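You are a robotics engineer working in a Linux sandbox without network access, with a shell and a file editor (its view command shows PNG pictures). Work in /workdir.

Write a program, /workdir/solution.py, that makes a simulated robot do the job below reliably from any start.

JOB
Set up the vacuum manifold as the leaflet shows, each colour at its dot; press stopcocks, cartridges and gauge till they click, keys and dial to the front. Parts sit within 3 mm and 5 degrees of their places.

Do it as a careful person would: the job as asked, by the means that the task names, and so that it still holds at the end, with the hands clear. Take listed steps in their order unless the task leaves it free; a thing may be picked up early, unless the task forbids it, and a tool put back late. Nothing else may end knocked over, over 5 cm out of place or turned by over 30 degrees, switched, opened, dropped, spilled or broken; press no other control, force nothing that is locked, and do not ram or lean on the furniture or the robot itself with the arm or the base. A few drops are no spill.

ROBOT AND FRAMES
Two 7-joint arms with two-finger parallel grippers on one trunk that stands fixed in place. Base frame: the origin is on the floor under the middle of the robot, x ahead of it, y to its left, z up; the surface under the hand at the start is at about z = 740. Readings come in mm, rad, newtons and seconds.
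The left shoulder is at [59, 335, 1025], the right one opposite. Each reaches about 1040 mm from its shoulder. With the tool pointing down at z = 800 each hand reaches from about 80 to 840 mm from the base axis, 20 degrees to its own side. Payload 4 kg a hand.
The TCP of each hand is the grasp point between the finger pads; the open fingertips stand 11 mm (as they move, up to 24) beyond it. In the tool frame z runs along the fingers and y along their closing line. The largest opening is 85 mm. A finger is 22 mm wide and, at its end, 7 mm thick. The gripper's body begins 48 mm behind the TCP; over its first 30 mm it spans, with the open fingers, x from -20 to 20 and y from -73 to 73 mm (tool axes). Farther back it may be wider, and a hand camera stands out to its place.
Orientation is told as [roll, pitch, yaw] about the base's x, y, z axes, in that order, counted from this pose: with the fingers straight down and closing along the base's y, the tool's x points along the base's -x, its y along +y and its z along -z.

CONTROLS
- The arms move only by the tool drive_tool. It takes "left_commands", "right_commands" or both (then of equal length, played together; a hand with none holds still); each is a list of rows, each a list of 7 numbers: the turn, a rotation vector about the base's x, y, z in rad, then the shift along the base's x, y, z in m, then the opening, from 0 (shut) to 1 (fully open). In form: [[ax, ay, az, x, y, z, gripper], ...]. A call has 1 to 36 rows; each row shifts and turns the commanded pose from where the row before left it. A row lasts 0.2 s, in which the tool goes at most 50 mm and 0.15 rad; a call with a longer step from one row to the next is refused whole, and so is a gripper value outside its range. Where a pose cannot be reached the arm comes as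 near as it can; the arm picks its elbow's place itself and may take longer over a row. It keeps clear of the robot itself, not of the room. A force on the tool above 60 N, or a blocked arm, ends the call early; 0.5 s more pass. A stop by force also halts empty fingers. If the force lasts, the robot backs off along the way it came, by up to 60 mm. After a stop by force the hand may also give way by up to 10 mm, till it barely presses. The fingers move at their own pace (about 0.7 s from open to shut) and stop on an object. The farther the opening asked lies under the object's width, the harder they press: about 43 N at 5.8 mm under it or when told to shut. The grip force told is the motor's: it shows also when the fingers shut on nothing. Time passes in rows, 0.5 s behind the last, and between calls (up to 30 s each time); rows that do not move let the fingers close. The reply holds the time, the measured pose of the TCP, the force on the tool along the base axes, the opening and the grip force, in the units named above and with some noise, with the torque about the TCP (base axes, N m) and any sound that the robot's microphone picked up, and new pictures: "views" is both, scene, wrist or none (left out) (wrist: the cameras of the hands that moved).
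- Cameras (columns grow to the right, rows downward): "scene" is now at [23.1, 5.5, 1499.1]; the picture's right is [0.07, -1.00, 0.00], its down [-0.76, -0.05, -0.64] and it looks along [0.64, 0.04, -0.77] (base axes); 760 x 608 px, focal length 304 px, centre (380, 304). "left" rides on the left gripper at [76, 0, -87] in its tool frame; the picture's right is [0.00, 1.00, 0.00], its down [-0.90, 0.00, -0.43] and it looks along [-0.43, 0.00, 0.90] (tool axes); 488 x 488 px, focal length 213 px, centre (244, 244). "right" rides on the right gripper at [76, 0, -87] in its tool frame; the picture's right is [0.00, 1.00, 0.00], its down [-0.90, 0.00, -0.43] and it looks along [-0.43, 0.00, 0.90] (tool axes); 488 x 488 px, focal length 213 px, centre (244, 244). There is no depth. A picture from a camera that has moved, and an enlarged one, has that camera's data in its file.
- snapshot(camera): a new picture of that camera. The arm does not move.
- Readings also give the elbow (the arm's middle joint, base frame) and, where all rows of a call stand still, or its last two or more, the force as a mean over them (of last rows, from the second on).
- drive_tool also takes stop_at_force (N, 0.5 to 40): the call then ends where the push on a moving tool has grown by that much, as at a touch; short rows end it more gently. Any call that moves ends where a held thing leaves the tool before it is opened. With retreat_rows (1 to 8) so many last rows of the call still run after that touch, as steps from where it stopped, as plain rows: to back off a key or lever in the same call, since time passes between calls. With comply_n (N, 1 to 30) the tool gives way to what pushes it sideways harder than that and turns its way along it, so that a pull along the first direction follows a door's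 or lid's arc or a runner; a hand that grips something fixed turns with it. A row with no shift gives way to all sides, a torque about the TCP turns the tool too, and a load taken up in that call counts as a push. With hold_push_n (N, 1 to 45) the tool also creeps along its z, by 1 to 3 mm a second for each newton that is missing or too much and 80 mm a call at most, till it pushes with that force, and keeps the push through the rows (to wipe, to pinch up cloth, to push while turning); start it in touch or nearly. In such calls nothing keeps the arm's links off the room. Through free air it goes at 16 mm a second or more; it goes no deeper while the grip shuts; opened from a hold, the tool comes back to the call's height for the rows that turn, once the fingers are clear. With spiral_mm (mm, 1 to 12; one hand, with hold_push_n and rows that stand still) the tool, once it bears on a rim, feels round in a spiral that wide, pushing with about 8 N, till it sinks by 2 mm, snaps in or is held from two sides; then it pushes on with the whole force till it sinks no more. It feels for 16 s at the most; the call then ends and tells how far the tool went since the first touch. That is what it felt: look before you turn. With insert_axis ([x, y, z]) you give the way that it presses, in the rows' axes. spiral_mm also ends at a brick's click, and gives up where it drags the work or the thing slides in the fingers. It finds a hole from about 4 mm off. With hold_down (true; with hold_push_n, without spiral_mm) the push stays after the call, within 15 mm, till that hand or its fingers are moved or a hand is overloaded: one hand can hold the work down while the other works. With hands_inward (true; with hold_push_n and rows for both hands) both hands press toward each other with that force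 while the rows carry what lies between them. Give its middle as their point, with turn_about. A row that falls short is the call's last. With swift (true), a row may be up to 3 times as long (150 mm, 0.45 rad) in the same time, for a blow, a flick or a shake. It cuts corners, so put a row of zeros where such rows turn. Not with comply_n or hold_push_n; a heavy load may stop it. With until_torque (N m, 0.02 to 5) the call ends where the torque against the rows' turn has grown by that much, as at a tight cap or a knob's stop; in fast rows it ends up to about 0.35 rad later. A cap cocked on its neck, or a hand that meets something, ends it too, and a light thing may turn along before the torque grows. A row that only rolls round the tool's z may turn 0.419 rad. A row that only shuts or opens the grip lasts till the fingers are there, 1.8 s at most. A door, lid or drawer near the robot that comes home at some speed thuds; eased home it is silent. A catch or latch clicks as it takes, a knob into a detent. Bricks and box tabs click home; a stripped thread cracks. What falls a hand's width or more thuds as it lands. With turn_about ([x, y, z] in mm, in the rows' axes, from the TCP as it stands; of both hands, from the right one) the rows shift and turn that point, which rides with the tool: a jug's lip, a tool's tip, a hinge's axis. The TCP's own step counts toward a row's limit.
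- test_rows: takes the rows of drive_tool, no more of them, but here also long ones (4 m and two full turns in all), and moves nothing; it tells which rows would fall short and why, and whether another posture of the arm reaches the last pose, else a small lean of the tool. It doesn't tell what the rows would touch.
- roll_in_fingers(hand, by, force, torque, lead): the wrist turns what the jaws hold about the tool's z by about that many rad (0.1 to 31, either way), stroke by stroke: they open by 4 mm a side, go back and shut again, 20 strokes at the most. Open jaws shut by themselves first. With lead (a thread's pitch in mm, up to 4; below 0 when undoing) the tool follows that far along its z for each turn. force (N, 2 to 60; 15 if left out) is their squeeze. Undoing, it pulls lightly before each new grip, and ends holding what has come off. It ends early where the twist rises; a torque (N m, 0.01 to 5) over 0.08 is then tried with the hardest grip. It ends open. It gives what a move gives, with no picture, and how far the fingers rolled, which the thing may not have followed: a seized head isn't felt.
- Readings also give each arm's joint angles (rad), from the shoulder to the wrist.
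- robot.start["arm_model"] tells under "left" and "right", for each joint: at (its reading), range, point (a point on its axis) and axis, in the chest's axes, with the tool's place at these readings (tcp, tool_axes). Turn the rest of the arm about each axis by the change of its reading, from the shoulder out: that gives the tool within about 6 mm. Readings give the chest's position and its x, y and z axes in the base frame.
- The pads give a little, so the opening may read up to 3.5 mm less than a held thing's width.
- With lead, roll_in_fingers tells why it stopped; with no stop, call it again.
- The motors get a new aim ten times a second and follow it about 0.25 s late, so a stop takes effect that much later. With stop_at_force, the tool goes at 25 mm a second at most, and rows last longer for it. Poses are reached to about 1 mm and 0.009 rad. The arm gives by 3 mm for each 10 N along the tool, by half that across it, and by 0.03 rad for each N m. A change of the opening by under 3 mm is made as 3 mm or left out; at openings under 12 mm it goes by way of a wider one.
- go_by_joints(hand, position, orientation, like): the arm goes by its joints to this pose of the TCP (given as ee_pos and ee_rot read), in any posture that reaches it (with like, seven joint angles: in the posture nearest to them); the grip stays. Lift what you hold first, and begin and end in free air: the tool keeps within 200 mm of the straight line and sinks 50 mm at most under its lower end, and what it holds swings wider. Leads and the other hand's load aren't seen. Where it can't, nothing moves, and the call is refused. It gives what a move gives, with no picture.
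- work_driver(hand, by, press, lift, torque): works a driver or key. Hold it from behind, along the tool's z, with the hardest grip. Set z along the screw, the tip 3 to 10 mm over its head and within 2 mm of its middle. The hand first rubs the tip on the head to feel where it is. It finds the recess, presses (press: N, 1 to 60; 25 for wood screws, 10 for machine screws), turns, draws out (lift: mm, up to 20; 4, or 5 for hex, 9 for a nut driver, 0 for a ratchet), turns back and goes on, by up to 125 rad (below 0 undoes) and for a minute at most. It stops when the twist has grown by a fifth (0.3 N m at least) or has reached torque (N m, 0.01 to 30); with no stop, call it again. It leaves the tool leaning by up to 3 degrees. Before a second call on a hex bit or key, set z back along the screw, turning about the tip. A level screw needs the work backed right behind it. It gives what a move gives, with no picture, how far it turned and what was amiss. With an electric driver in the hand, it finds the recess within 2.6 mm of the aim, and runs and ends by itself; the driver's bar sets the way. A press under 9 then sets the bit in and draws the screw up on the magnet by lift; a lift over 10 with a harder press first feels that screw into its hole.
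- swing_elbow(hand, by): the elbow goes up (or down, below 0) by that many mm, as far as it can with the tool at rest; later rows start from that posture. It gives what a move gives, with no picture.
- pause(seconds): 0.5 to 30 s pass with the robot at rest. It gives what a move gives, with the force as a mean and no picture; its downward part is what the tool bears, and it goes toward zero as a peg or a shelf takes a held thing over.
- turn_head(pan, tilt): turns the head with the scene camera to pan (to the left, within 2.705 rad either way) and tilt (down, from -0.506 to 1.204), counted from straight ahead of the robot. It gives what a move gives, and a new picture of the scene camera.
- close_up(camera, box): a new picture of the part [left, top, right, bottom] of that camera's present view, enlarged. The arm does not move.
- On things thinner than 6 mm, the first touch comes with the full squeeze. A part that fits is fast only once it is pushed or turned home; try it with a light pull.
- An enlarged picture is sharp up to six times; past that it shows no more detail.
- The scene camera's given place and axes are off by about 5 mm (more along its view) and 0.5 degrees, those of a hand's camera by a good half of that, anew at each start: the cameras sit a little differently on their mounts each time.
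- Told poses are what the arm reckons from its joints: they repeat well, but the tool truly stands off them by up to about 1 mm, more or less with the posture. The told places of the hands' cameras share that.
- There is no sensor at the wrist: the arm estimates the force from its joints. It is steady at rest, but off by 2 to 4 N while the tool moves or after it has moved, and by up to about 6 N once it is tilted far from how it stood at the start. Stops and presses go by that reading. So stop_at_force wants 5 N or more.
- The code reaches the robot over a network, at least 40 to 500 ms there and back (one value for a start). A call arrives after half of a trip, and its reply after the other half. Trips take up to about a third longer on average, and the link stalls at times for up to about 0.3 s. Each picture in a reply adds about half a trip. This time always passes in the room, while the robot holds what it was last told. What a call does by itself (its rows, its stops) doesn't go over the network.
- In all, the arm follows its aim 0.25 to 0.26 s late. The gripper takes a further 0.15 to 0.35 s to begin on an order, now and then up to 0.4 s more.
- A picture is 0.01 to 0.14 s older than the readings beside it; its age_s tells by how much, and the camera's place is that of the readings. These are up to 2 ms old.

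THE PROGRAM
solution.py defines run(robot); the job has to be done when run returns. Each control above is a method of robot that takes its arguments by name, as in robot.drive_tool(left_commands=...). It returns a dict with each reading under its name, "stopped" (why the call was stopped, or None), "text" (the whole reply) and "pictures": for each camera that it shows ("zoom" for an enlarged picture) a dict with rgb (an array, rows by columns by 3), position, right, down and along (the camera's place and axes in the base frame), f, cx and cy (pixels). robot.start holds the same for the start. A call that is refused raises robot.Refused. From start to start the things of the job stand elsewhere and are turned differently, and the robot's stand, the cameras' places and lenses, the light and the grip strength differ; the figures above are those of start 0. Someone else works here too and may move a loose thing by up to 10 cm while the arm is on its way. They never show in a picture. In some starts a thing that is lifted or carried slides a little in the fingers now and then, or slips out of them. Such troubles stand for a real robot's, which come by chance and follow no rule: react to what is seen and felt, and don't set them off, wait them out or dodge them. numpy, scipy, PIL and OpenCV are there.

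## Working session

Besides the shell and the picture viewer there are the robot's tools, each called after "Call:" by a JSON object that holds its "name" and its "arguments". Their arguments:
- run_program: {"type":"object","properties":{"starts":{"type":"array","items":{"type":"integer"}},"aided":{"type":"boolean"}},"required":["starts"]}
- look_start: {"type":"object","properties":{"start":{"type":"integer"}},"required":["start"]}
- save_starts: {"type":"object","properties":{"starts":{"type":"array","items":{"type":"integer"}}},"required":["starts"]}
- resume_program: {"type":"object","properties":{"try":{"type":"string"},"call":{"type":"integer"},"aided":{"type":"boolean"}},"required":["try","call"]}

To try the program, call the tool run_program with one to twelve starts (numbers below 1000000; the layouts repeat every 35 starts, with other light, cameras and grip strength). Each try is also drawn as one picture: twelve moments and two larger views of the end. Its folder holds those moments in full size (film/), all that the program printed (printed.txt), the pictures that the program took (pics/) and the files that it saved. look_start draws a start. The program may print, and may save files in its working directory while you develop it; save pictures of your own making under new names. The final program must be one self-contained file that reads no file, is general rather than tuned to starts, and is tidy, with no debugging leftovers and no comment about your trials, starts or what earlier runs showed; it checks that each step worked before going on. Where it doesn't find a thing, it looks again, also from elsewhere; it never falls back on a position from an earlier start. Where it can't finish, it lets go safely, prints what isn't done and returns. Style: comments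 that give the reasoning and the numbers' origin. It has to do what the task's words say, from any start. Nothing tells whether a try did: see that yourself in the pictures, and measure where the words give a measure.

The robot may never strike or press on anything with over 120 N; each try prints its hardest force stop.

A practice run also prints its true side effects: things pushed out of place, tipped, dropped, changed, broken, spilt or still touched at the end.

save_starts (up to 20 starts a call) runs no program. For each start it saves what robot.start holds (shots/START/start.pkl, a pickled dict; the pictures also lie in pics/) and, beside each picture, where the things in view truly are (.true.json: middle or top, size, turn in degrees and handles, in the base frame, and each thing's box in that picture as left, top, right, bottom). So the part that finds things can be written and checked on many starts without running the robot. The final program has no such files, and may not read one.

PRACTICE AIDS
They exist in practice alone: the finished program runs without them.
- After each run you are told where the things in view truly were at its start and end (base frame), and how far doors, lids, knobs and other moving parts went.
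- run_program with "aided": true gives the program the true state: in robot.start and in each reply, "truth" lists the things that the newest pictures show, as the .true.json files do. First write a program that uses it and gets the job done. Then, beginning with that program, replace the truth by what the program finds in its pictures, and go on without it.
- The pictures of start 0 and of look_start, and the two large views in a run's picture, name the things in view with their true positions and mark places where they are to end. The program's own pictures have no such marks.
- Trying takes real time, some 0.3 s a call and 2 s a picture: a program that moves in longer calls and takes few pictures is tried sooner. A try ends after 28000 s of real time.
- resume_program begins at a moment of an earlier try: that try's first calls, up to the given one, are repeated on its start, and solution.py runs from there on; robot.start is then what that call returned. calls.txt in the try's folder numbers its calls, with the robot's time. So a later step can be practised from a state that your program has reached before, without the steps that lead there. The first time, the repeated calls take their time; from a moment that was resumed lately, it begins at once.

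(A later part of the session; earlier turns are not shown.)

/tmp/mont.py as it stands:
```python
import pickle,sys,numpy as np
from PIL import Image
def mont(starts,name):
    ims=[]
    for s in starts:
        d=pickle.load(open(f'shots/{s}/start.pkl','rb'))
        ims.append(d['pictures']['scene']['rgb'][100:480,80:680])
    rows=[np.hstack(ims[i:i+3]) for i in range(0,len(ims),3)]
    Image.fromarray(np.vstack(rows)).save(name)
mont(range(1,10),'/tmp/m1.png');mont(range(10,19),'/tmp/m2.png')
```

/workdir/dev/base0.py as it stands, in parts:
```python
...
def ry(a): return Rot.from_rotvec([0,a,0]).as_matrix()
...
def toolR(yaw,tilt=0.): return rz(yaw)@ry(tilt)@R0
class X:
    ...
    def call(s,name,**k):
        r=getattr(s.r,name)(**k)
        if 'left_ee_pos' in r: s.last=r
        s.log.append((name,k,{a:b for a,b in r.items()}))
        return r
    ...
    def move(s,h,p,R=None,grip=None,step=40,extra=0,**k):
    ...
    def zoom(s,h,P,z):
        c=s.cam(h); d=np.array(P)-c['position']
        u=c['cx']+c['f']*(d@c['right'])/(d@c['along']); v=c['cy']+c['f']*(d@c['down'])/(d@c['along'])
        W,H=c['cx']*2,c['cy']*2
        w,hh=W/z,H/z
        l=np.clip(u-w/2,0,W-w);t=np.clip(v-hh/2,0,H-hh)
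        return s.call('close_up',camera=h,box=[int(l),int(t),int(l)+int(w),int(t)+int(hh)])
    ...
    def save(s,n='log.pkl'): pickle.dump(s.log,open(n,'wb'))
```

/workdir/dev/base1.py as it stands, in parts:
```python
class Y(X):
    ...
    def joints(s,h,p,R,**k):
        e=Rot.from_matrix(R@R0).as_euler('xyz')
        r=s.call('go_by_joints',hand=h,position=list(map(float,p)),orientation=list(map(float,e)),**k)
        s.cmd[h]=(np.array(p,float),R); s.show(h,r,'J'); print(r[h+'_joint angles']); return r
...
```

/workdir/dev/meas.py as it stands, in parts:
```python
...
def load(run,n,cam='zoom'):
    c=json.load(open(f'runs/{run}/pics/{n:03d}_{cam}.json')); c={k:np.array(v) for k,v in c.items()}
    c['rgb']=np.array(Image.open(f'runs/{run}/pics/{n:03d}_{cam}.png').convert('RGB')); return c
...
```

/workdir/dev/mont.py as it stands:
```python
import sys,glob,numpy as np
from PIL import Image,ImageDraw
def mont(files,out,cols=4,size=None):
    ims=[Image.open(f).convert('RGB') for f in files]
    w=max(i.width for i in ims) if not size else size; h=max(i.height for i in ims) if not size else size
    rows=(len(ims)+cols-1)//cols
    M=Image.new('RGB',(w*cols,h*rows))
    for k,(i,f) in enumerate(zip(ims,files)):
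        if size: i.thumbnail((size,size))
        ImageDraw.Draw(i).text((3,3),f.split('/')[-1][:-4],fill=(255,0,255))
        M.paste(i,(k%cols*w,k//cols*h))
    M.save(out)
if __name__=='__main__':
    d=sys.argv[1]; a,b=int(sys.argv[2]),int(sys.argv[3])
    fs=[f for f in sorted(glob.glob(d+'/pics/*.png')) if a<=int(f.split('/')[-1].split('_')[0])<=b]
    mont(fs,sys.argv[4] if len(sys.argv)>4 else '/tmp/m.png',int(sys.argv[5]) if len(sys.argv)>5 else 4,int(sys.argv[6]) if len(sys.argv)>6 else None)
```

```bash
cd /workdir; python3 - <<'EOF'
import pickle,numpy as np,glob
from scipy.spatial.transform import Rotation as Rot
np.set_printoptions(precision=2,suppress=True,linewidth=200)
R0=np.diag([-1.,1,-1])
for f in ['runs/003_start0/log.pkl','runs/005_start0/log.pkl','runs/008_start0/log.pkl']:
    L=pickle.load(open(f,'rb')); prev={}
    for n,k,r in L:
        if 'left_ee_pos' not in r: continue
        for h,sg in(('left',1),('right',-1)):
            p=np.array(r[h+'_ee_pos']); R=Rot.from_euler('xyz',r[h+'_ee_rot']).as_matrix()@R0
            if h in prev and np.linalg.norm(prev[h]-p)<40: continue
            prev[h]=p
            S=np.array([59,335*sg,1025]); W=p-310*R[:,2]; E=np.array(r[h+'_elbow'])
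            a=(W-S)/np.linalg.norm(W-S); up=np.array([0,0,1])-a*a[2]; up/=np.linalg.norm(up); side=np.cross(up,a)
            sw=np.degrees(np.arctan2((E-S)@side,(E-S)@up))
            print(f[5:8],n[:5],h[0],p.round(0),np.degrees(r[h+'_ee_rot']).round(0),'swivel %.0f'%sw,'d %.0f'%np.linalg.norm(W-S),np.array(r[h+'_joint angles']))
EOF
```

```text
003 drive l [513. 178. 983.] [ 0.  0. -0.] swivel 24 d 551 [-0.12  0.55 -0.72  1.46  0.37  1.27  2.51]
003 drive r [ 450. -400. 1050.] [ 0. -0.  0.] swivel -30 d 518 [-0.99  0.44 -1.19  1.57  0.41  1.41  2.9 ]
003 drive l [515.  88. 917.] [0. 0. 0.] swivel 26 d 557 [ 0.11  0.7  -0.66  1.44  0.45  1.16  2.3 ]
003 drive l [540. 120. 917.] [  0.   0. -71.] swivel 110 d 564 [-0.1   1.46 -2.04  1.4   1.53  2.05  3.06]
003 drive l [473.  89. 900.] [  0. -17.   0.] swivel 80 d 441 [-0.14  1.18 -1.7   1.87  1.46  1.62  1.4 ]
003 drive l [560.  89. 921.] [-0. 17. -1.] swivel 82 d 670 [ 0.03  1.26 -1.52  0.85  1.06  1.92  2.19]
003 drive l [498. 310. 928.] [-1. -0.  0.] swivel 73 d 486 [-0.71  1.06 -1.63  1.7   1.06  1.55  2.15]
003 drive l [459. 361. 902.] [  0. -23. -34.] swivel 91 d 353 [-1.16  1.29 -1.9   2.15  1.34  1.31  2.66]
003 drive l [718. 379. 864.] [  0. -17.   0.] swivel 102 d 587 [-0.59  1.49 -1.84  1.28  1.76  1.63  2.47]
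003 drive l [708. 416. 850.] [  0. -29. -29.] swivel 110 d 549 [-0.83  1.63 -1.94  1.45  1.72  1.43  3.06]
003 drive l [ 449.  450. 1050.] [-0.  0.  0.] swivel 76 d 527 [-1.09  0.92 -1.82  1.53  0.91  1.79  2.53]
003 drive r [592. -96. 863.] [ 0. -0. -0.] swivel -39 d 602 [ 0.03  0.96 -0.83  1.23  0.69  1.24  2.28]
003 drive r [549. -95. 847.] [  0. -28.  -0.] swivel -12 d 428 [ 0.36  0.62 -0.34  1.93  1.23  0.5   1.46]
003 drive r [ 596. -103.  863.] [ 0.  0. 57.] swivel -73 d 604 [-0.1   1.23 -1.41  1.22  1.19  1.55  3.06]
003 drive r [ 578. -262.  873.] [-0. -0. -0.] swivel -64 d 546 [-0.47  1.09 -1.35  1.47  1.07  1.42  2.24]
003 drive r [ 535. -262.  858.] [  0. -29.  -0.] swivel -49 d 351 [-0.59  0.86 -1.24  2.17  1.68  0.92  1.48]
003 drive r [ 582. -270.  873.] [-0. -1. 55.] swivel -107 d 545 [-0.45  1.51 -1.96  1.48  1.55  1.94  3.07]
003 drive r [ 692. -260.  884.] [0. 0. 0.] swivel -89 d 660 [-0.27  1.34 -1.63  0.9   1.42  1.76  2.49]
003 drive r [ 649. -261.  868.] [  0. -29.   0.] swivel -84 d 460 [-0.57  1.33 -1.63  1.8   1.81  1.41  1.87]
003 drive r [ 564. -150.  917.] [-0. -0.  0.] swivel -85 d 575 [-0.23  1.24 -1.68  1.35  1.27  1.75  1.98]
003 drive r [ 664. -259.  937.] [-0.  0. -0.] swivel -84 d 649 [-0.3   1.23 -1.61  0.97  1.31  1.79  2.43]
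003 drive r [ 724. -192.  853.] [  0. -23.  17.] swivel -84 d 572 [-0.37  1.36 -1.57  1.36  1.62  1.31  2.43]
005 drive l [ 449.  300. 1000.] [-0. -0. -0.] swivel 17 d 484 [-0.51  0.34 -0.78  1.71  0.25  1.19  2.81]
005 drive r [ 491. -234.  994.] [ 0. -0.  0.] swivel -33 d 523 [-0.42  0.56 -1.03  1.56  0.49  1.3   2.47]
005 go_by l [ 560.  129. 1001.] [  1. -64. -90.] swivel -0 d 517 [-0.14  0.7   0.03  1.61 -1.15  1.4  -0.83]
005 drive r [ 520. -100.  990.] [-0.  0. -0.] swivel -36 d 586 [-0.02  0.7  -0.93  1.3   0.56  1.4   2.25]
005 drive r [560. -20. 980.] [-0.  0.  0.] swivel -40 d 649 [ 0.22  0.86 -0.86  0.99  0.61  1.52  2.24]
005 drive r [607. -95. 880.] [-0.  0. -5.] swivel -39 d 621 [ 0.06  0.96 -0.81  1.14  0.67  1.3   2.25]
005 drive r [607. -95. 790.] [-0.  0. -5.] swivel -39 d 603 [ 0.06  1.07 -0.77  1.23  0.75  1.13  2.19]
005 drive r [607. -95. 899.] [-0.  0. -5.] swivel -39 d 627 [ 0.06  0.94 -0.83  1.11  0.66  1.34  2.26]
005 drive r [560. -21. 980.] [ 0.  0. -0.] swivel -40 d 648 [ 0.21  0.86 -0.86  0.99  0.61  1.51  2.24]
005 drive r [607. -97. 900.] [ 0.  0. -5.] swivel -40 d 626 [ 0.05  0.94 -0.84  1.11  0.66  1.35  2.26]
005 drive r [607. -95. 807.] [ 0.  0. -5.] swivel -39 d 606 [ 0.05  1.05 -0.78  1.21  0.72  1.16  2.2 ]
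005 drive r [607. -96. 880.] [ 0.  0. -5.] swivel -39 d 621 [ 0.05  0.96 -0.81  1.14  0.66  1.3   2.25]
005 drive r [ 593. -264.  881.] [ 0.  0. -5.] swivel -37 d 564 [-0.32  0.85 -0.85  1.4   0.65  1.18  2.46]
005 drive r [ 593. -264.  812.] [ 0.  0. -5.] swivel -37 d 549 [-0.3   0.95 -0.81  1.46  0.74  1.05  2.39]
005 drive r [ 594. -264.  899.] [ 0.  0. -5.] swivel -37 d 570 [-0.32  0.84 -0.87  1.37  0.64  1.23  2.47]
005 drive r [560. -21. 979.] [-0.  0. -0.] swivel -39 d 649 [ 0.22  0.86 -0.84  0.98  0.6   1.52  2.24]
005 drive r [ 593. -264.  898.] [-0. -0. -5.] swivel -38 d 569 [-0.33  0.84 -0.89  1.38  0.67  1.23  2.45]
005 drive r [ 593. -264.  827.] [-0. -0. -5.] swivel -38 d 550 [-0.31  0.93 -0.83  1.46  0.73  1.08  2.39]
005 drive r [ 593. -265.  880.] [-0. -0. -5.] swivel -38 d 562 [-0.33  0.86 -0.87  1.4   0.68  1.19  2.44]
005 drive r [ 703. -262.  880.] [ 0.  1. -4.] swivel -42 d 672 [-0.16  1.08 -0.81  0.84  0.69  1.44  2.65]
005 drive r [ 703. -262.  807.] [ 0.  0. -4.] swivel -41 d 656 [-0.17  1.15 -0.78  0.94  0.72  1.28  2.61]
005 drive r [ 703. -262.  902.] [ 0.  0. -4.] swivel -43 d 676 [-0.15  1.06 -0.83  0.81  0.69  1.48  2.66]
005 drive r [559. -20. 982.] [0. 0. 0.] swivel -41 d 649 [ 0.21  0.86 -0.88  0.99  0.62  1.52  2.23]
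005 drive r [ 703. -260.  900.] [ 0.  0. -4.] swivel -42 d 675 [-0.15  1.06 -0.8   0.81  0.67  1.48  2.66]
005 drive r [ 702. -261.  822.] [ 0.  0. -5.] swivel -41 d 657 [-0.17  1.13 -0.77  0.93  0.7   1.31  2.62]
005 drive r [ 703. -261.  880.] [ 0.  0. -5.] swivel -41 d 670 [-0.15  1.07 -0.78  0.85  0.67  1.43  2.65]
005 drive r [ 763. -186.  881.] [ 1. -0. -4.] swivel -59 d 737 [ 0.19  1.34 -0.71  0.05  0.69  1.76  2.84]
005 drive r [ 762. -185.  796.] [ 1. -0. -4.] swivel -42 d 722 [ 0.1   1.34 -0.69  0.38  0.67  1.5   2.72]
005 drive r [ 760. -186.  900.] [ 0. -1. -4.] swivel -79 d 737 [ 0.2   1.32 -0.66  0.02  0.66  1.79  2.85]
005 drive r [552. -28. 980.] [-0.  0.  0.] swivel -33 d 639 [ 0.23  0.8  -0.74  1.05  0.51  1.46  2.28]
005 drive r [ 760. -186.  899.] [ 1. -1. -5.] swivel -61 d 737 [ 0.19  1.31 -0.57  0.04  0.56  1.78  2.85]
005 drive r [ 762. -186.  811.] [ 0. -0. -5.] swivel -35 d 723 [ 0.11  1.31 -0.57  0.38  0.55  1.5   2.75]
005 drive r [ 762. -185.  879.] [ 0.  0. -4.] swivel -46 d 737 [ 0.18  1.33 -0.55  0.07  0.53  1.75  2.85]
008 drive l [700. 370. 879.] [ 0.  0. 77.] swivel 17 d 664 [-0.19  0.96 -0.33  0.89  0.27  1.32  1.74]
008 drive r [ 450. -330. 1000.] [ 0. -0.  0.] swivel -28 d 483 [-0.78  0.45 -1.12  1.71  0.43  1.25  2.71]
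008 drive l [776. 378. 810.] [ 0.  0. 77.] swivel 20 d 726 [-0.11  1.31 -0.29  0.33  0.28  1.52  1.82]
008 drive l [777. 378. 762.] [ 0.  0. 77.] swivel 19 d 721 [-0.12  1.35 -0.29  0.4   0.28  1.41  1.81]
008 drive l [649. 329. 900.] [ 0.  0. 77.] swivel 16 d 619 [-0.16  0.81 -0.34  1.15  0.25  1.22  1.64]
008 drive l [560.  88. 899.] [   0.    0. -172.] swivel -4 d 588 [ 0.52  0.7   0.13  1.32 -0.1   1.12 -0.51]
008 drive l [561.  88. 851.] [   0.    0. -172.] swivel -4 d 575 [ 0.52  0.76  0.12  1.38 -0.1   1.01 -0.51]
008 drive l [561.  89. 951.] [   0.    0. -172.] swivel -4 d 606 [ 0.52  0.65  0.13  1.24 -0.09  1.25 -0.52]
008 drive l [550. -30. 930.] [ -0.  -0. 176.] swivel -2 d 649 [ 0.67  0.81  0.07  1.01 -0.06  1.33 -0.52]
008 drive l [606. -97. 831.] [  0.   0. 176.] swivel -2 d 707 [ 0.68  1.15  0.08  0.6  -0.07  1.39 -0.56]
008 drive l [606. -97. 790.] [  0.   0. 176.] swivel -1 d 701 [ 0.68  1.18  0.07  0.66 -0.07  1.3  -0.56]
008 drive l [559. -40. 920.] [  0.   0. 176.] swivel -1 d 658 [ 0.66  0.85  0.07  0.96 -0.05  1.34 -0.53]
008 drive l [648. 101. 930.] [ 0.  0. 98.] swivel 12 d 670 [ 0.28  0.89 -0.23  0.87  0.18  1.4   0.97]
008 drive l [648. 100. 886.] [ 0.  0. 98.] swivel 12 d 657 [ 0.28  0.92 -0.22  0.95  0.18  1.29  0.96]
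008 drive l [648. 100. 950.] [-0.  0. 98.] swivel 12 d 675 [ 0.29  0.87 -0.23  0.84  0.17  1.44  0.97]
```

```bash
cd /workdir; cat > dev/layouts.py <<'EOF'
import json,glob,numpy as np
ORDER=['red','yellow','green','blue','black']
def rz(a): c,s=np.cos(a),np.sin(a); return np.array([[c,-s,0],[s,c,0],[0,0,1.]])
def truth(s):
    T={}
    for f in glob.glob(f'shots/{s}/pics/*.true.json'):
        for t in json.load(open(f))['things']: T[t['name']]=t
    return T
def layout(s):
    T=truth(s); L={}
    def g(n,off=(0,0),z=740): t=T[n]; a=np.radians(t['yaw']); return np.array([*t['centre'][:2],z])+rz(a)@[*off,0],a
    L['base']=g('manifold base',(-10,0)); L['plate']=g('manifold top plate'); L['chamber']=g('glass chamber')
    for c in ORDER:
        if c+' catch vial' in T: L['vial '+c]=g(c+' catch vial')
    p,a=g('red luer stopcock',(0,5),748.5)
    for i,c in enumerate(['green','red','black','yellow','blue']): L['stopcock '+c]=(p+rz(a)@[42*(i-1),0,0],a)
    L['gauge']=(p+rz(a)@[42*4,0,-1],a)
    p,a=g('red silica cartridge',z=748.5)
    for i,c in enumerate(['blue','green','yellow','black','red']): L['cartridge '+c]=(p+rz(a)@[42*(i-4),0,0],a)
    return L
EOF
python3 - <<'EOF'
import sys;sys.path.insert(0,'dev')
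from layouts import *
S={'l':np.array([59,335,1025.]),'r':np.array([59,-335,1025.])}
def ok(h,P,az,tilt,lim=715):
    back=np.array([np.cos(az)*np.sin(tilt),np.sin(az)*np.sin(tilt),np.cos(tilt)])
    W=P+325*back; d=np.linalg.norm(W-S[h])
    if d>lim or d<300: return False
    a=(W-S[h])/d; up=np.array([0,0,1])-a*a[2]; up/=np.linalg.norm(up)
    x=(421**2-314**2+d*d)/(2*d); E=S[h]+x*a+np.sqrt(421**2-x*x)*up
    j6=np.arccos(-back@(W-E)/314)
    return .4<j6<1.95
D=np.radians
for s in range(20):
    L=layout(s); B,by=L['base']; out=[]
    def port(x,z): return np.array([*(B+rz(by)@[x,0,0])[:2],z])
    def best(P,a,Q,rel,rel2=None):
        for t in range(0,61,5):
            for h in 'rl':
                for r in rel:
                    if ok(h,P,a+D(r),D(t)) and any(ok(h,Q,by+D(q),D(t)) for q in (rel2 or [r])): return f'{h}{t}'
        return 'XXX'
    side=[90+d for d in(-15,0,15)]+[-90+d for d in(-15,0,15)]
    along=[d for d in range(-45,46,15)]+[180+d for d in range(-45,46,15)]
    A=[best(L['stopcock '+c][0]+[0,0,40],L['stopcock '+c][1],port(-88+34*i,875),side) for i,c in enumerate(ORDER)]
    A2=[best(L['stopcock '+c][0]+[0,0,40],L['stopcock '+c][1],port(-88+34*i,875),side+[0,180]) for i,c in enumerate(ORDER)]
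    G=best(L['gauge'][0]+[0,0,65],L['gauge'][1],port(90,900),[0,90,180,270])
    C=[best(L['cartridge '+c][0]+[0,0,75],L['cartridge '+c][1],port(-88+34*i,935),along,along) for i,c in enumerate(ORDER)]
    al=list(range(0,360,15))
    V=[best(L['vial '+c][0]+[0,0,60],0,port(-88+34*i,830),al,al) for i,c in enumerate(ORDER) if 'vial '+c in L]
    P=best(L['plate'][0]+[0,0,35],L['plate'][1],port(0,850),[0,180])
    print(s,'S',*A,'| S2',*A2,'| G',G,'| C',*C,'| V',*V,'| P',P)
EOF
```

```text
0 S l0 r5 r0 r0 r0 | S2 l0 r5 r0 r0 r0 | G r0 | C r15 r10 r0 r0 r0 | V r10 l15 r20 l0 l10 | P l5
1 S r0 r0 r0 r0 r0 | S2 r0 r0 r0 r0 r0 | G r0 | C r0 r0 r0 r0 r0 | V l0 l5 l0 r0 l0 | P l0
2 S r5 r5 r0 r0 r0 | S2 r5 r5 r0 r0 r0 | G r0 | C r10 r5 r5 r5 r5 | V r20 l0 l5 l10 l20 | P l0
3 S l0 l0 l0 l0 l0 | S2 l0 l0 l0 l0 l0 | G l0 | C l25 l15 l10 l5 r20 | V l5 l20 r25 l10 l0 | P l0
4 S l0 l0 l0 l10 l0 | S2 l0 l0 l0 l10 l0 | G r15 | C l30 l20 l15 l15 r20 | V r40 l10 l10 l0 l5 | P l0
5 S l0 r0 r0 r0 r0 | S2 l0 r0 r0 r0 r0 | G r0 | C r10 r5 r0 r0 r0 | V l0 l0 r20 l0 l0 | P l0
6 S l0 l0 l0 r10 l0 | S2 l0 l0 l0 r10 l0 | G r0 | C r20 r20 r15 r10 r5 | V l0 l0 r10 l0 l5 | P l0
7 S r0 r0 r0 r0 r0 | S2 r0 r0 r0 r0 r0 | G r0 | C r0 r0 r0 r0 r0 | V l5 l20 r15 l0 l5 | P l5
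8 S l0 r0 r0 r0 r0 | S2 l0 r0 r0 r0 r0 | G r0 | C l0 l0 r0 r0 r0 | V l0 l0 l0 l0 r5 | P l0
9 S l5 l25 l0 r10 r5 | S2 l5 r20 l0 r10 r5 | G r0 | C r25 r20 r15 r10 r5 | V l15 r15 l0 l5 l10 | P XXX
10 S l0 l0 l0 l0 r0 | S2 l0 l0 l0 l0 r0 | G r0 | C l15 l5 l0 l0 r5 | V l0 r10 l5 r5 r0 | P l5
11 S l0 l0 l0 l0 r0 | S2 l0 l0 l0 l0 r0 | G r0 | C r20 l10 l5 l0 r5 | V l15 l0 l0 l10 r0 | P l0
12 S l0 r0 r0 r0 r0 | S2 l0 r0 r0 r0 r0 | G r0 | C r5 r0 r0 r0 r0 | V l0 l0 r15 r0 l0 | P l0
13 S r0 r0 r0 r0 r0 | S2 r0 r0 r0 r0 r0 | G r0 | C r0 r0 r0 r0 r0 | V l0 r0 r0 l0 r0 | P l0
14 S l0 l0 l0 l0 l0 | S2 l0 l0 l0 l0 l0 | G l0 | C l10 l0 l0 l0 l5 | V l10 l0 r5 l10 l0 | P l0
15 S r0 r0 r0 r0 r0 | S2 r0 r0 r0 r0 r0 | G r0 | C r0 r0 r0 r0 r0 | V r0 l0 r0 r0 r5 | P l0
16 S r0 r0 r0 r0 r0 | S2 r0 r0 r0 r0 r0 | G r0 | C r0 r0 r5 r10 r0 | V l0 l0 l0 l0 l0 | P l5
17 S r0 r0 r0 r0 r0 | S2 r0 r0 r0 r0 r0 | G r0 | C r0 r0 r0 r0 r0 | V r0 l0 r10 l0 l5 | P l0
18 S l0 l10 l0 l15 l5 | S2 l0 l10 l0 l15 l5 | G r15 | C r35 l25 l20 r20 r20 | V l0 l0 l0 l0 l25 | P XXX
19 S r0 r0 r0 r0 l0 | S2 r0 r0 r0 r0 l0 | G r15 | C r0 r0 r0 l0 r10 | V r10 l0 r0 l0 l0 | P l0
```

```bash
mkdir -p /workdir/src; cd /workdir; python3 - <<'EOF'
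import pickle,numpy as np
for s in range(20):
    d=pickle.load(open(f'shots/{s}/start.pkl','rb'))
    print(s,np.round(d['left_joint angles'],1),np.round(d['right_joint angles'],1),np.round(d['left_elbow']),np.round(d['right_elbow']),d['chest position'])
EOF
cat > src/a_geometry.py <<'EOF'
import itertools
from collections import namedtuple
from functools import lru_cache

import cv2
import numpy as np
from scipy.optimize import linear_sum_assignment
from scipy.spatial.transform import Rotation

# ------------------------------------------------------------------ geometry
# Lengths are in mm; a pose is a 4 x 4 matrix, or a stack of them.

X, Y, Z = np.eye(3)
rad = np.radians


def pose(shift=(0, 0, 0), turn=(0, 0, 0)):
    """The pose with this origin and this rotation vector."""
    shift, turn = np.broadcast_arrays(np.asarray(shift, float), np.asarray(turn, float))
    out = np.zeros(shift.shape[:-1] + (4, 4))
    rotation = Rotation.from_rotvec(turn.reshape(-1, 3).copy()).as_matrix()
    out[..., :3, :3] = rotation.reshape(shift.shape + (3,))
    out[..., :3, 3] = shift
    out[..., 3, 3] = 1
    return out


def spin(angle, axis=Z):
    return pose(turn=np.multiply.outer(angle, axis))


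def origin(at):
    return at[..., :3, 3]


def rotvec(at):
    return Rotation.from_matrix(at[..., :3, :3]).as_rotvec()


def heading(at):
    return np.arctan2(at[..., 1, 0], at[..., 0, 0])


def carry(at, points):
    return np.asarray(points, float) @ at[..., :3, :3].swapaxes(-1, -2) + (
        origin(at) if at.ndim == 2 else origin(at)[..., None, :])


def raised(at, height):
    return pose(np.multiply.outer(height, Z)) @ at


def norm(v):
    return np.linalg.norm(v, axis=-1)


def unit(v):
    return v / np.maximum(norm(v), 1e-12)[..., None]


def dot(a, b):
    return (a * b).sum(-1)


inv = np.linalg.inv

# Paints as they look on a level surface once the table is balanced to its own value.
PAINTS = {
    'table': (150, 140, 115), 'red': (180, 45, 40), 'yellow': (195, 155, 25),
    'green': (50, 125, 70), 'blue': (45, 80, 150), 'black': (38, 38, 38),
    'white': (205, 203, 195), 'slate': (62, 66, 72), 'grey': (120, 132, 130),
    'brass': (150, 110, 25), 'glass': (120, 142, 146), 'hole': (70, 70, 68),
    'hand': (45, 44, 42)}
PAINT = {name: i for i, name in enumerate(PAINTS)}
RGB = np.array(list(PAINTS.values()), float)


class Shape:
    """A union of boxes and cylinders (along their own z), each with a paint."""

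    def __init__(self, at, half, round_, paint):
        self.at, self.half, self.round, self.paint = at, half, round_, paint

    def __add__(self, other):
        return Shape(*(np.concatenate(pair) for pair in zip(self.fields(), other.fields())))

    def __getitem__(self, which):
        return Shape(*(field[which] for field in self.fields()))

    def fields(self):
        return self.at, self.half, self.round, self.paint

    def moved(self, by):
        return Shape(by @ self.at, self.half, self.round, self.paint)

    def corners(self):
        signs = np.array(list(itertools.product((-1, 1), repeat=3)))
        return carry(self.at, signs * self.half[:, None])

    def distance(self, points):
        """Signed distance of each solid (rows) from each point (columns)."""
        q = abs((points - origin(self.at)[:, None]) @ self.at[:, :3, :3])
        radial = np.hypot(q[self.round, :, 0], q[self.round, :, 1])
        q[self.round, :, 0], q[self.round, :, 1] = radial, -np.inf
        q -= self.half[:, None]
        return norm(np.maximum(q, 0)) + np.minimum(q.max(-1), 0)

    def cast(self, eye, rays):
        """Depth, paint and expected colour of what each ray meets first."""
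        axes = self.at[:, :3, :3]
        start = (eye - origin(self.at))[:, None] @ axes
        way = rays @ axes + 1e-12
        a, b = (-self.half[:, None] - start) / way, (self.half[:, None] - start) / way
        enter, leave = np.minimum(a, b), np.maximum(a, b)
        s, w = start[self.round, :, :2], way[self.round, :, :2]
        middle = -dot(s, w) / dot(w, w)
        chord = middle ** 2 - (dot(s, s) - self.half[self.round, :1] ** 2) / dot(w, w)
        root = np.sqrt(np.maximum(chord, 0))
        enter[self.round, :, :2] = np.where(chord > 0, middle - root, np.inf)[..., None]
        leave[self.round, :, :2] = (middle + root)[..., None]
        depth = enter.max(-1)
        depth[(depth > leave.min(-1)) | (depth < 0)] = np.inf
        glass = self.paint == PAINT['glass']
        opaque = np.where(glass[:, None], np.inf, depth)
        ray, first = np.arange(len(rays)), opaque.argmin(0)
        hit = np.isfinite(opaque[first, ray])
        face = enter[first, ray].argmax(-1)
        # The light comes from above: upright faces are about 30 % darker.
        level = abs(axes[first, 2, face]) * (~self.round[first] | (face == 2))
        colour = np.where(hit[:, None], RGB[self.paint[first]] * (0.7 + 0.3 * level)[:, None],
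                          RGB[PAINT['table']])
        # Each pane lets about two thirds of what is behind it through.
        panes = (depth[glass] < opaque[first, ray]).sum(0)
        colour += (1 - 0.67 ** panes)[:, None] * (RGB[PAINT['glass']] - colour)
        paint = np.where(hit, self.paint[first], np.where(panes, PAINT['glass'], PAINT['table']))
        return np.where(hit, opaque[first, ray], depth.min(0)), paint, colour

    def outline(self, eye, step):
        """Points about `step` apart on all edges and silhouettes, and their directions."""
        points, ways = [], []
        for at, half, round_, _ in zip(*self.fields()):
            lines = []
            if round_:
                count = int(np.clip(2 * np.pi * half[0] / step, 16, 90))
                a = np.linspace(0, 2 * np.pi, count, endpoint=False)
                for z in (1, -1) if half[2] > 0.3 else (1,):
                    points.append(carry(at, np.c_[np.cos(a), np.sin(a), z + 0 * a] * half))
                    ways.append(np.c_[-np.sin(a), np.cos(a), 0 * a] @ at[:3, :3].T)
                ex, ey, _ = (eye - origin(at)) @ at[:3, :3]
                wide = np.arccos(min(1, half[0] / max(np.hypot(ex, ey), 1e-9)))
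                for a in np.arctan2(ey, ex) + np.array([wide, -wide]):
                    lines.append((np.array([np.cos(a), np.sin(a), 0]), 2))
            else:
                for axis, a, b in itertools.product(range(3), (1, -1), (1, -1)):
                    lines.append((np.roll([0, a, b], axis), axis))
            for middle, axis in lines:
                count = int(min(2 * half[axis] / step, 60))
                along = np.linspace(-1, 1, 2 * count + 1)[1::2] * max(half[axis] - 1, 0)
                points.append(carry(at, middle * half + np.outer(along, np.eye(3)[axis])))
                ways.append(np.tile(at[:3, axis], (count, 1)))
        return np.vstack(points), np.vstack(ways)

    def skin(self, step):
        """Points about `step` apart all over the surface."""
        points = []
        for at, half, round_, _ in zip(*self.fields()):
            ticks = [np.linspace(-1, 1, int(np.ceil(2 * h / step)) + 1) for h in half]
            q = np.stack(np.meshgrid(*ticks), -1).reshape(-1, 3)
            q = q[abs(q).max(1) == 1]
            if round_:
                q[:, :2] = unit(q[:, :2]) * abs(q[:, :2]).max(1, keepdims=True)
            points.append(carry(at, q * half))
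        return np.vstack(points)


def box(xs, ys, zs, paint, round_=False):
    span = np.array([xs, ys, zs], float)
    return Shape(pose(span.mean(1))[None], np.ptp(span, axis=1)[None] / 2,
                 np.array([round_]), np.array([PAINT[paint]]))


def rod(radius, zs, paint, x=0, y=0):
    return box((x - radius, x + radius), (y - radius, y + radius), zs, paint, round_=True)


def disc(radius, z, paint, x=0, y=0):
    return rod(radius, (z - 0.1, z + 0.05), paint, x, y)


def both(half):
    return -half, half


def union(shapes):
    shapes = list(shapes)
    return sum(shapes[1:], shapes[0])

EOF
cat dev/base0.py dev/base1.py > solution.py; cat >> solution.py <<'EOF'

def run(robot):
    x=Y(robot); D=np.radians; x.show=lambda *a:None
    T={t['name']:t for t in robot.start['truth']['things']} if isinstance(robot.start['truth'],dict) else {t['name']:t for t in robot.start['truth']}
    for h,sg in(('left',1),('right',-1)):
        p=np.array(robot.start[h+'_ee_pos']); p[2]=max(p[2],1000); az=np.arctan2(p[1]-335*sg,p[0]-59)
        x.joints(h,p,toolR(az+np.pi),like=[-sg*az,.5,0,1.5,0,1.2,0])
    def go(h,p,R):
        x.cmd[h]=x.pose(h); r=x.move(h,p,R); return r
    def park(h):
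        r=go(h,*{'left':([380,560,1000],toolR(D(215))),'right':([420,-330,1000],toolR(D(180)))}[h]); print(h,r[h+'_joint angles'],r[h+'_elbow'],r['clock'])
    park('left');park('right')
    c=x.call('turn_head',pan=.12,tilt=.9)['pictures']['scene']
    P=np.array([[a,b,z] for a in(300,1000) for b in(-450,720) for z in(740,820)])-c['position']
    u=c['cx']+c['f']*(P@c['right'])/(P@c['along']); v=c['cy']+c['f']*(P@c['down'])/(P@c['along'])
    print(u.min(),u.max(),v.min(),v.max())
    l,t=max(0,int(u.min())),int(v.min())-40
    for j in range(int(np.ceil((v.max()-t)/176))):
        for i in range(int(np.ceil((min(760,u.max())-l)/220))):
            a=min(l+220*i,540); x.call('close_up',camera='scene',box=[a,t+176*j,a+220,t+176*j+176])
    def view(h,n,tw,dist,z,tilt=0):
        if n not in T: return
        P=np.array(T[n]['centre']); sg=1 if h=='left' else -1; az=np.arctan2(P[1]-335*sg,P[0]-59)
        R=toolR(az+np.pi)@R0@ry(D(tilt))@rz(D(tw))@R0
        go(h,P-dist*R[:,2],R); x.zoom(h,P,z)
    view('left','manifold base',0,170,1.3,15); view('left','manifold base',70,130,1.2,15); view('left','manifold base',-70,150,1.3,15)
    view('left','glass chamber',40,130,1.2); view('left','manifold top plate',0,150,1.2,25)
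    for c in('black','yellow'):
        if c+' catch vial' in T and T[c+' catch vial']['centre'][1]>-50: view('left',c+' catch vial',0,130,2,30)
    park('left')
    view('right','red luer stopcock',60,130,2.5); view('right','blue luer stopcock',0,130,2.5); view('right','green silica cartridge',0,110,2,20)
    park('right')
    x.save()
EOF
```

```text
0 [-0.1  0.6 -0.7  1.5  0.4  1.3  2.5] [-0.4  0.6 -1.   1.6  0.5  1.3  2.5] [ 275.  362. 1385.] [ 256. -428. 1384.] [0.0, -0.1, 1024.8]
1 [-0.2  0.5 -0.7  1.4  0.3  1.4  2.6] [-0.5  0.5 -1.1  1.4  0.5  1.5  2.5] [ 243.  368. 1402.] [ 243. -430. 1391.] [-0.1, 0.0, 1024.7]
2 [-0.5  0.8 -1.2  1.4  0.7  1.5  2.5] [-0.1  0.3 -0.8  1.4  0.2  1.5  2.5] [ 314.  483. 1324.] [ 188. -351. 1425.] [-0.0, 0.2, 1024.9]
3 [ 0.5  0.4  0.9  1.5 -0.3  1.4 -2.7] [ 0.6  0.3 -0.1  1.6  0.   1.3  2.3] [ 203.  268. 1416.] [ 169. -255. 1424.] [-0.1, -0.1, 1024.9]
4 [-0.8  0.7 -1.7  1.6  0.7  1.6  2.4] [ 0.1  0.6 -0.6  1.2  0.3  1.4  2.5] [ 226.  535. 1353.] [ 294. -303. 1373.] [-0.1, 0.0, 1024.8]
5 [-0.1  0.4 -0.4  1.6  0.2  1.2  2.8] [-0.1  0.3 -0.7  1.5  0.2  1.4  2.5] [ 206.  357. 1419.] [ 194. -349. 1423.] [-0.1, 0.1, 1024.8]
6 [-0.5  0.4 -1.   1.5  0.4  1.4  2.6] [-0.5  0.6 -1.2  1.5  0.5  1.4  2.4] [ 211.  424. 1406.] [ 252. -449. 1380.] [0.0, -0.0, 1025.1]
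7 [ 0.1  0.3 -0.5  1.4  0.2  1.4  2.5] [-0.5  0.6 -1.2  1.5  0.5  1.4  2.4] [ 193.  323. 1424.] [ 249. -452. 1381.] [0.1, -0.0, 1025.0]
8 [-0.4  0.7 -1.3  1.4  0.6  1.5  2.3] [ 0.1  0.3 -0.5  1.4  0.2  1.5  2.5] [ 293.  439. 1358.] [ 194. -318. 1424.] [0.1, 0.1, 1024.9]
9 [-0.   0.4 -0.4  1.4  0.1  1.4  2.8] [-0.5  0.5 -1.1  1.4  0.5  1.5  2.5] [ 212.  341. 1417.] [ 236. -434. 1393.] [-0.1, 0.0, 1024.7]
10 [-0.4  0.6 -1.2  1.4  0.5  1.5  2.4] [-0.3  0.5 -1.   1.3  0.4  1.5  2.5] [ 260.  429. 1382.] [ 254. -399. 1392.] [-0.0, -0.1, 1025.0]
11 [-0.1  0.4 -0.4  1.5  0.1  1.3  2.8] [-0.2  0.6 -0.8  1.5  0.4  1.3  2.5] [ 201.  351. 1421.] [ 277. -372. 1383.] [0.1, -0.0, 1024.7]
12 [-0.6  0.5 -1.1  1.6  0.5  1.3  2.6] [-0.3  0.5 -0.9  1.3  0.4  1.5  2.5] [ 213.  450. 1398.] [ 248. -390. 1397.] [0.0, 0.0, 1024.9]
13 [-0.6  0.5 -1.2  1.5  0.4  1.5  2.6] [ 0.1  0.6 -0.6  1.3  0.3  1.4  2.5] [ 201.  444. 1405.] [ 295. -319. 1374.] [-0.1, -0.1, 1024.8]
14 [-0.7  0.4 -1.2  1.5  0.4  1.5  2.7] [ 0.4  0.4 -0.3  1.3  0.1  1.5  2.5] [ 180.  443. 1412.] [ 212. -277. 1414.] [-0.0, -0.1, 1024.8]
15 [-0.1  0.5 -0.7  1.4  0.3  1.3  2.5] [-0.5  0.5 -1.2  1.4  0.5  1.6  2.5] [ 272.  355. 1388.] [ 235. -441. 1391.] [-0.1, -0.2, 1024.7]
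16 [-0.1  0.5 -0.7  1.4  0.4  1.3  2.5] [-0.   0.6 -0.7  1.3  0.4  1.4  2.5] [ 271.  365. 1387.] [ 281. -347. 1383.] [-0.1, -0.0, 1024.8]
17 [ 0.   0.2 -0.5  1.5  0.1  1.4  2.6] [-0.   0.3 -0.7  1.5  0.2  1.4  2.5] [ 153.  333. 1435.] [ 196. -343. 1423.] [-0.2, -0.1, 1024.9]
18 [-0.2  0.6 -0.8  1.4  0.4  1.3  2.6] [ 0.   0.6 -0.6  1.4  0.3  1.3  2.5] [ 276.  392. 1381.] [ 282. -336. 1382.] [0.1, -0.1, 1024.7]
19 [-0.1  0.3 -0.4  1.4  0.1  1.4  2.8] [ 0.3  0.4 -0.4  1.3  0.2  1.4  2.4] [ 192.  352. 1424.] [ 218. -285. 1412.] [0.3, 0.0, 1024.9]
```

Call:
{"name": "run_program", "arguments": {"starts": [3], "aided": true}}

```text
start 3: the program ran to its end; ended at 68 s after 33 calls; force stops 0; side effects: none; picture: runs/011_start3/film.png
truly, at the start (base frame, mm): manifold base middle [662.0, 209.0, 759.0], turned -94.0 degrees; red catch vial middle [782.0, 310.0, 766.0], turned 153.0 degrees; yellow catch vial middle [792.0, -15.0, 766.0], turned 132.0 degrees; green catch vial middle [691.0, -290.0, 766.0], turned 162.0 degrees; blue catch vial middle [800.0, 367.0, 766.0], turned 141.0 degrees; black catch vial middle [557.0, 299.0, 766.0], turned -99.0 degrees; glass chamber middle [471.0, 540.0, 775.0], turned -123.0 degrees; manifold top plate middle [628.0, 524.0, 754.0], turned -84.0 degrees; red luer stopcock middle [540.0, 11.0, 765.0], turned -88.0 degrees; red silica cartridge middle [678.0, -219.0, 780.0], turned -82.0 degrees; yellow luer stopcock middle [543.0, -73.0, 765.0], turned -88.0 degrees; yellow silica cartridge middle [667.0, -136.0, 780.0], turned -82.0 degrees; green luer stopcock middle [538.0, 53.0, 765.0], turned -88.0 degrees; green silica cartridge middle [661.0, -94.0, 780.0], turned -82.0 degrees; blue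 luer stopcock middle [544.0, -115.0, 765.0], turned -88.0 degrees; blue silica cartridge middle [655.0, -52.0, 780.0], turned -82.0 degrees
truly, at the end (base frame, mm): manifold base middle [662.0, 209.0, 759.0], turned -94.0 degrees; red catch vial middle [782.0, 310.0, 766.0], turned 153.0 degrees; yellow catch vial middle [792.0, -15.0, 766.0], turned 132.0 degrees; green catch vial middle [691.0, -290.0, 766.0], turned 162.0 degrees; blue catch vial middle [800.0, 367.0, 766.0], turned 141.0 degrees; black catch vial middle [557.0, 299.0, 766.0], turned -99.0 degrees; glass chamber middle [471.0, 540.0, 775.0], turned -123.0 degrees; manifold top plate middle [628.0, 524.0, 754.0], turned -84.0 degrees; red luer stopcock middle [540.0, 11.0, 765.0], turned -88.0 degrees; red silica cartridge middle [678.0, -219.0, 780.0], turned -82.0 degrees; yellow luer stopcock middle [543.0, -73.0, 765.0], turned -88.0 degrees; yellow silica cartridge middle [667.0, -136.0, 780.0], turned -82.0 degrees; green luer stopcock middle [538.0, 53.0, 765.0], turned -88.0 degrees; green silica cartridge middle [661.0, -94.0, 780.0], turned -82.0 degrees; blue luer stopcock middle [544.0, -115.0, 765.0], turned -88.0 degrees; blue silica cartridge middle [655.0, -52.0, 780.0], turned -82.0 degrees
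[-0.278, 0.302, -0.166, 1.45, 0.049, 1.393, -0.033]
[0.686, 0.319, -0.08, 1.566, 0.023, 1.258, -0.012]
left [-0.586, 0.251, 0.045, 1.721, -0.01, 1.169, 0.028] [144.9, 393.1, 1431.9] 19.0
right [0.202, 0.169, 0.239, 1.827, -0.038, 1.147, 0.047] [132.0, -321.2, 1439.1] 21.6
77.39943103248902 628.9454695347263 186.79561829051198 441.45016340880983
left [-0.447, 0.251, 0.232, 1.723, -0.065, 1.176, 0.087] [153.0, 380.9, 1432.1] 56.6
right [0.199, 0.168, 0.243, 1.836, -0.049, 1.136, 0.066] [131.0, -320.9, 1439.0] 67.7
```

```bash
cd /workdir; python3 dev/mont.py runs/011_start3 1 100 /tmp/m.png 4 480
```

```text
(no output)
```

View /tmp/m.png

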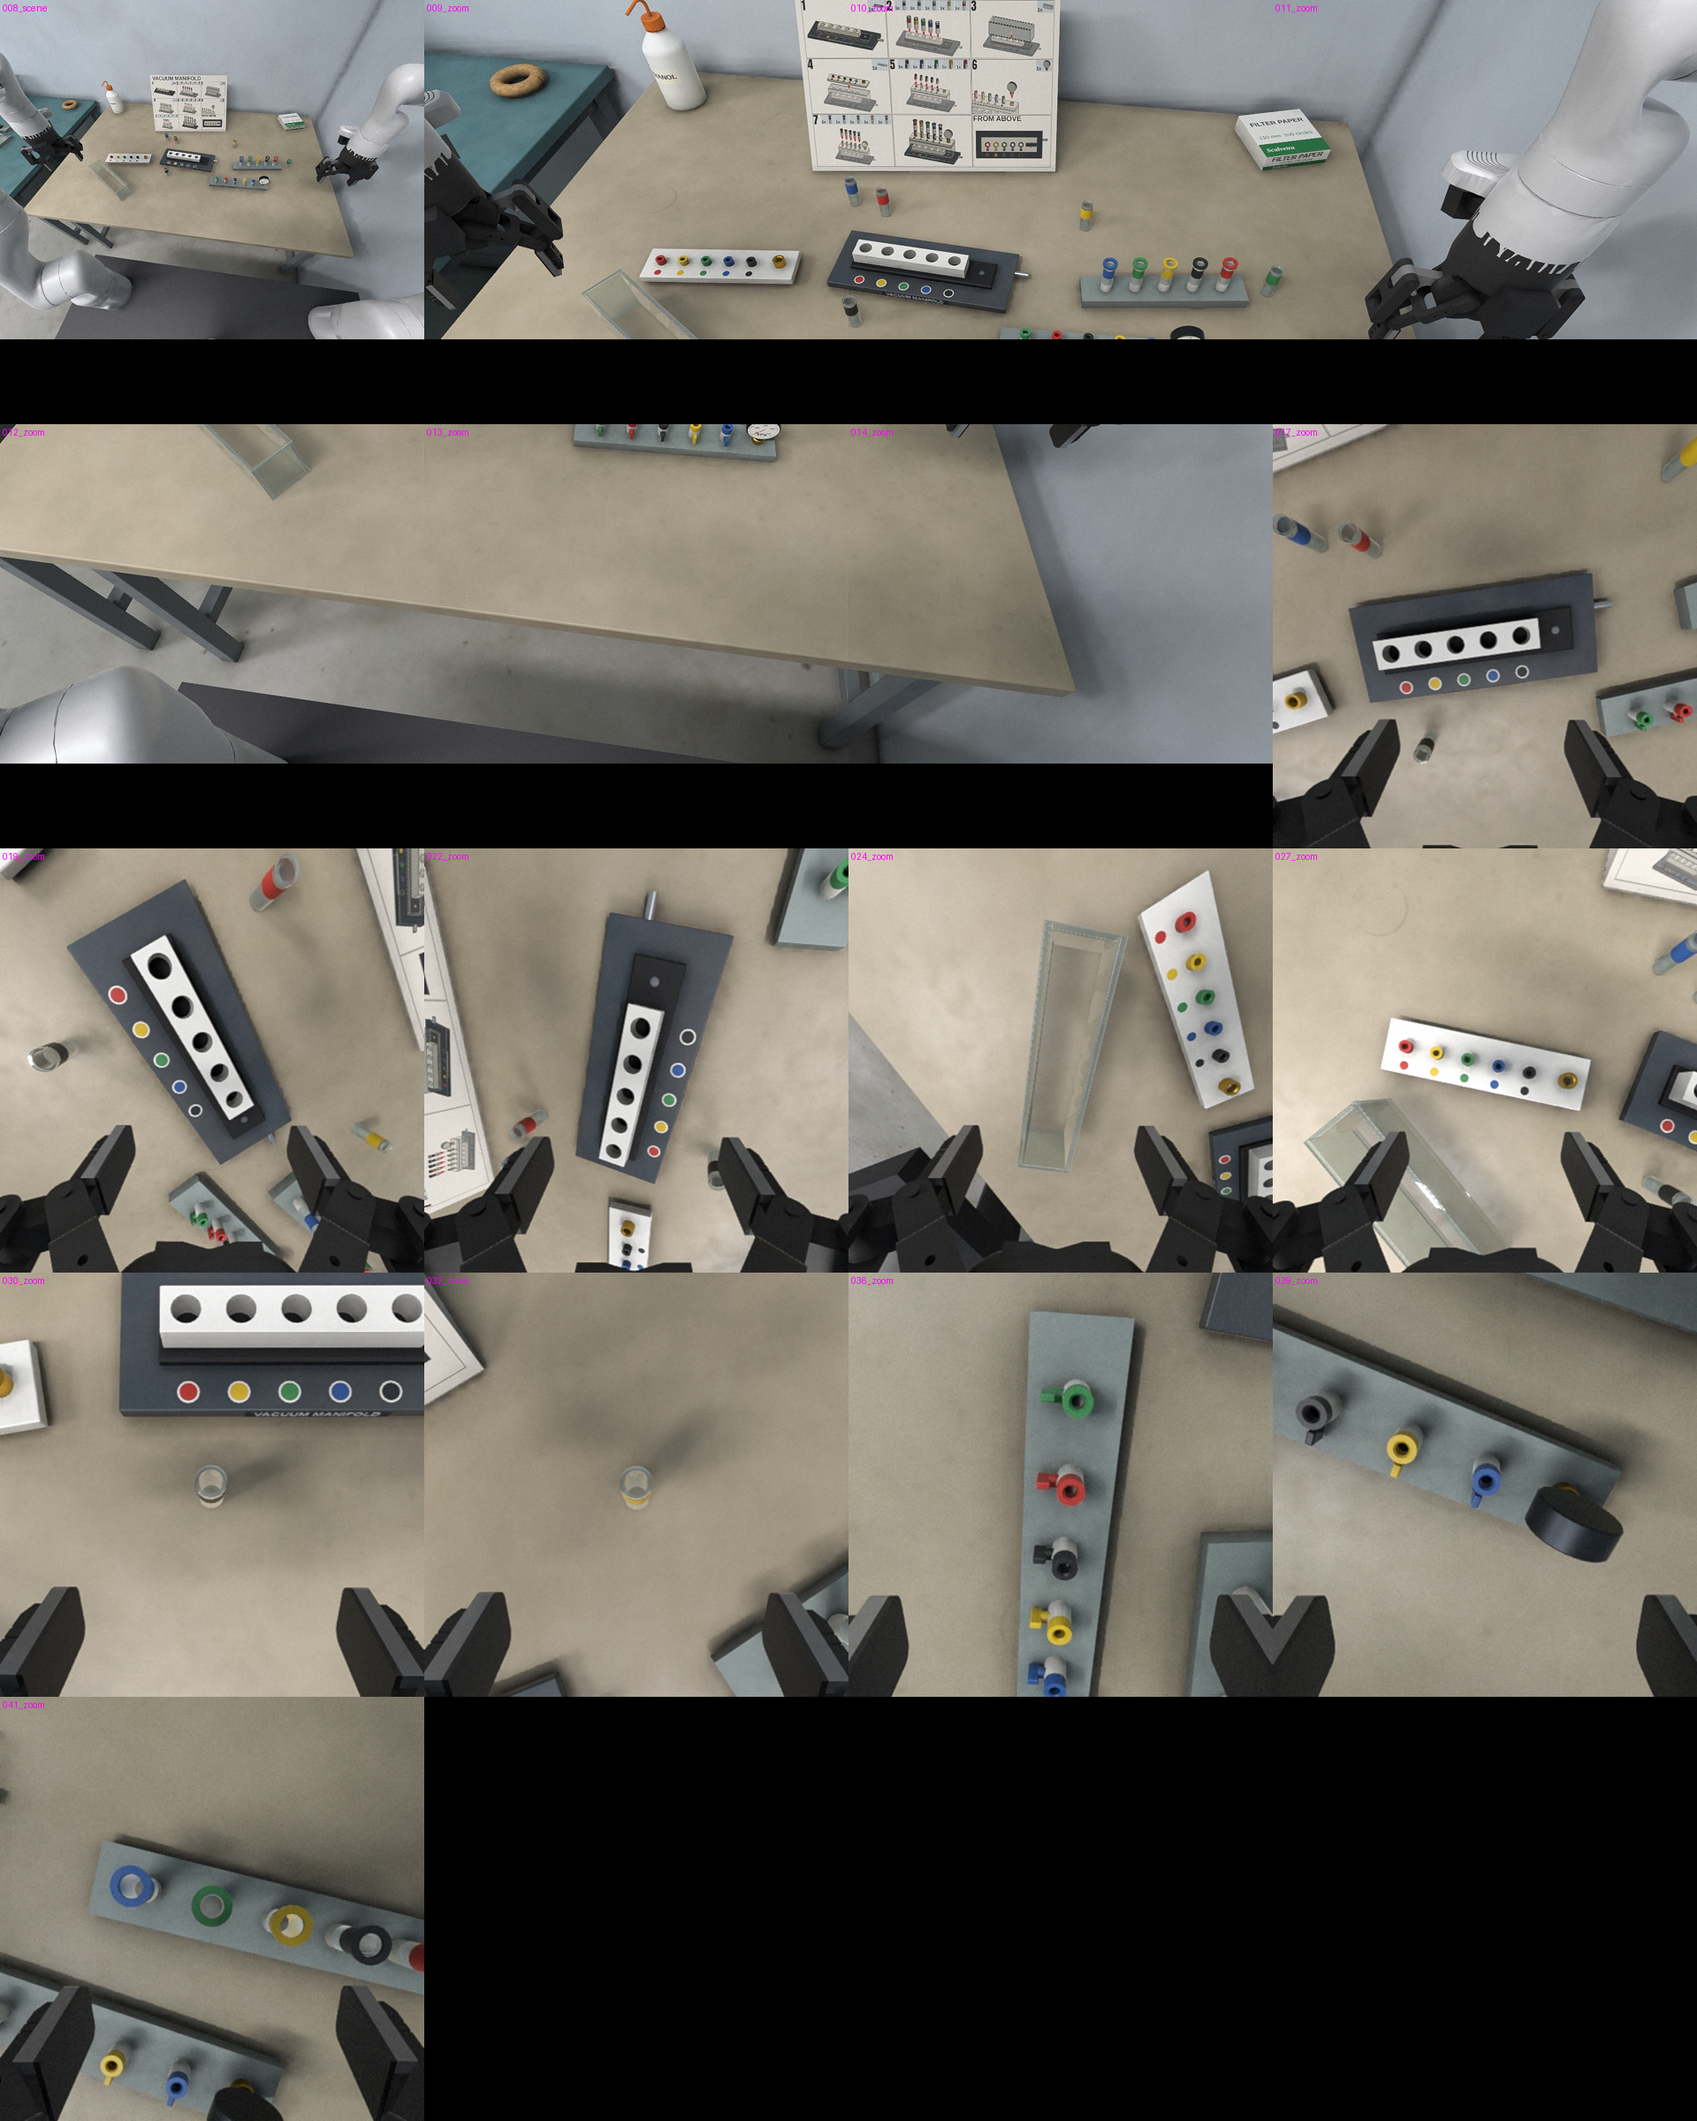

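```bash
cd /workdir; python3 - <<'EOF'
s=open('solution.py').read()
s=s.replace("def view(h,n,tw,dist,z,tilt=0):","def view(h,n,tw,dist,z,tilt=0,back=0):")
s=s.replace("go(h,P-dist*R[:,2],R)","go(h,P-dist*R[:,2]-back*np.array([np.cos(az),np.sin(az),0]),R)")
s=s.replace("view('left',c+' catch vial',0,130,2,30)","view('left',c+' catch vial',0,100,2.5,30,80)")
open('solution.py','w').write(s)
EOF
```

```text
(no output)
```

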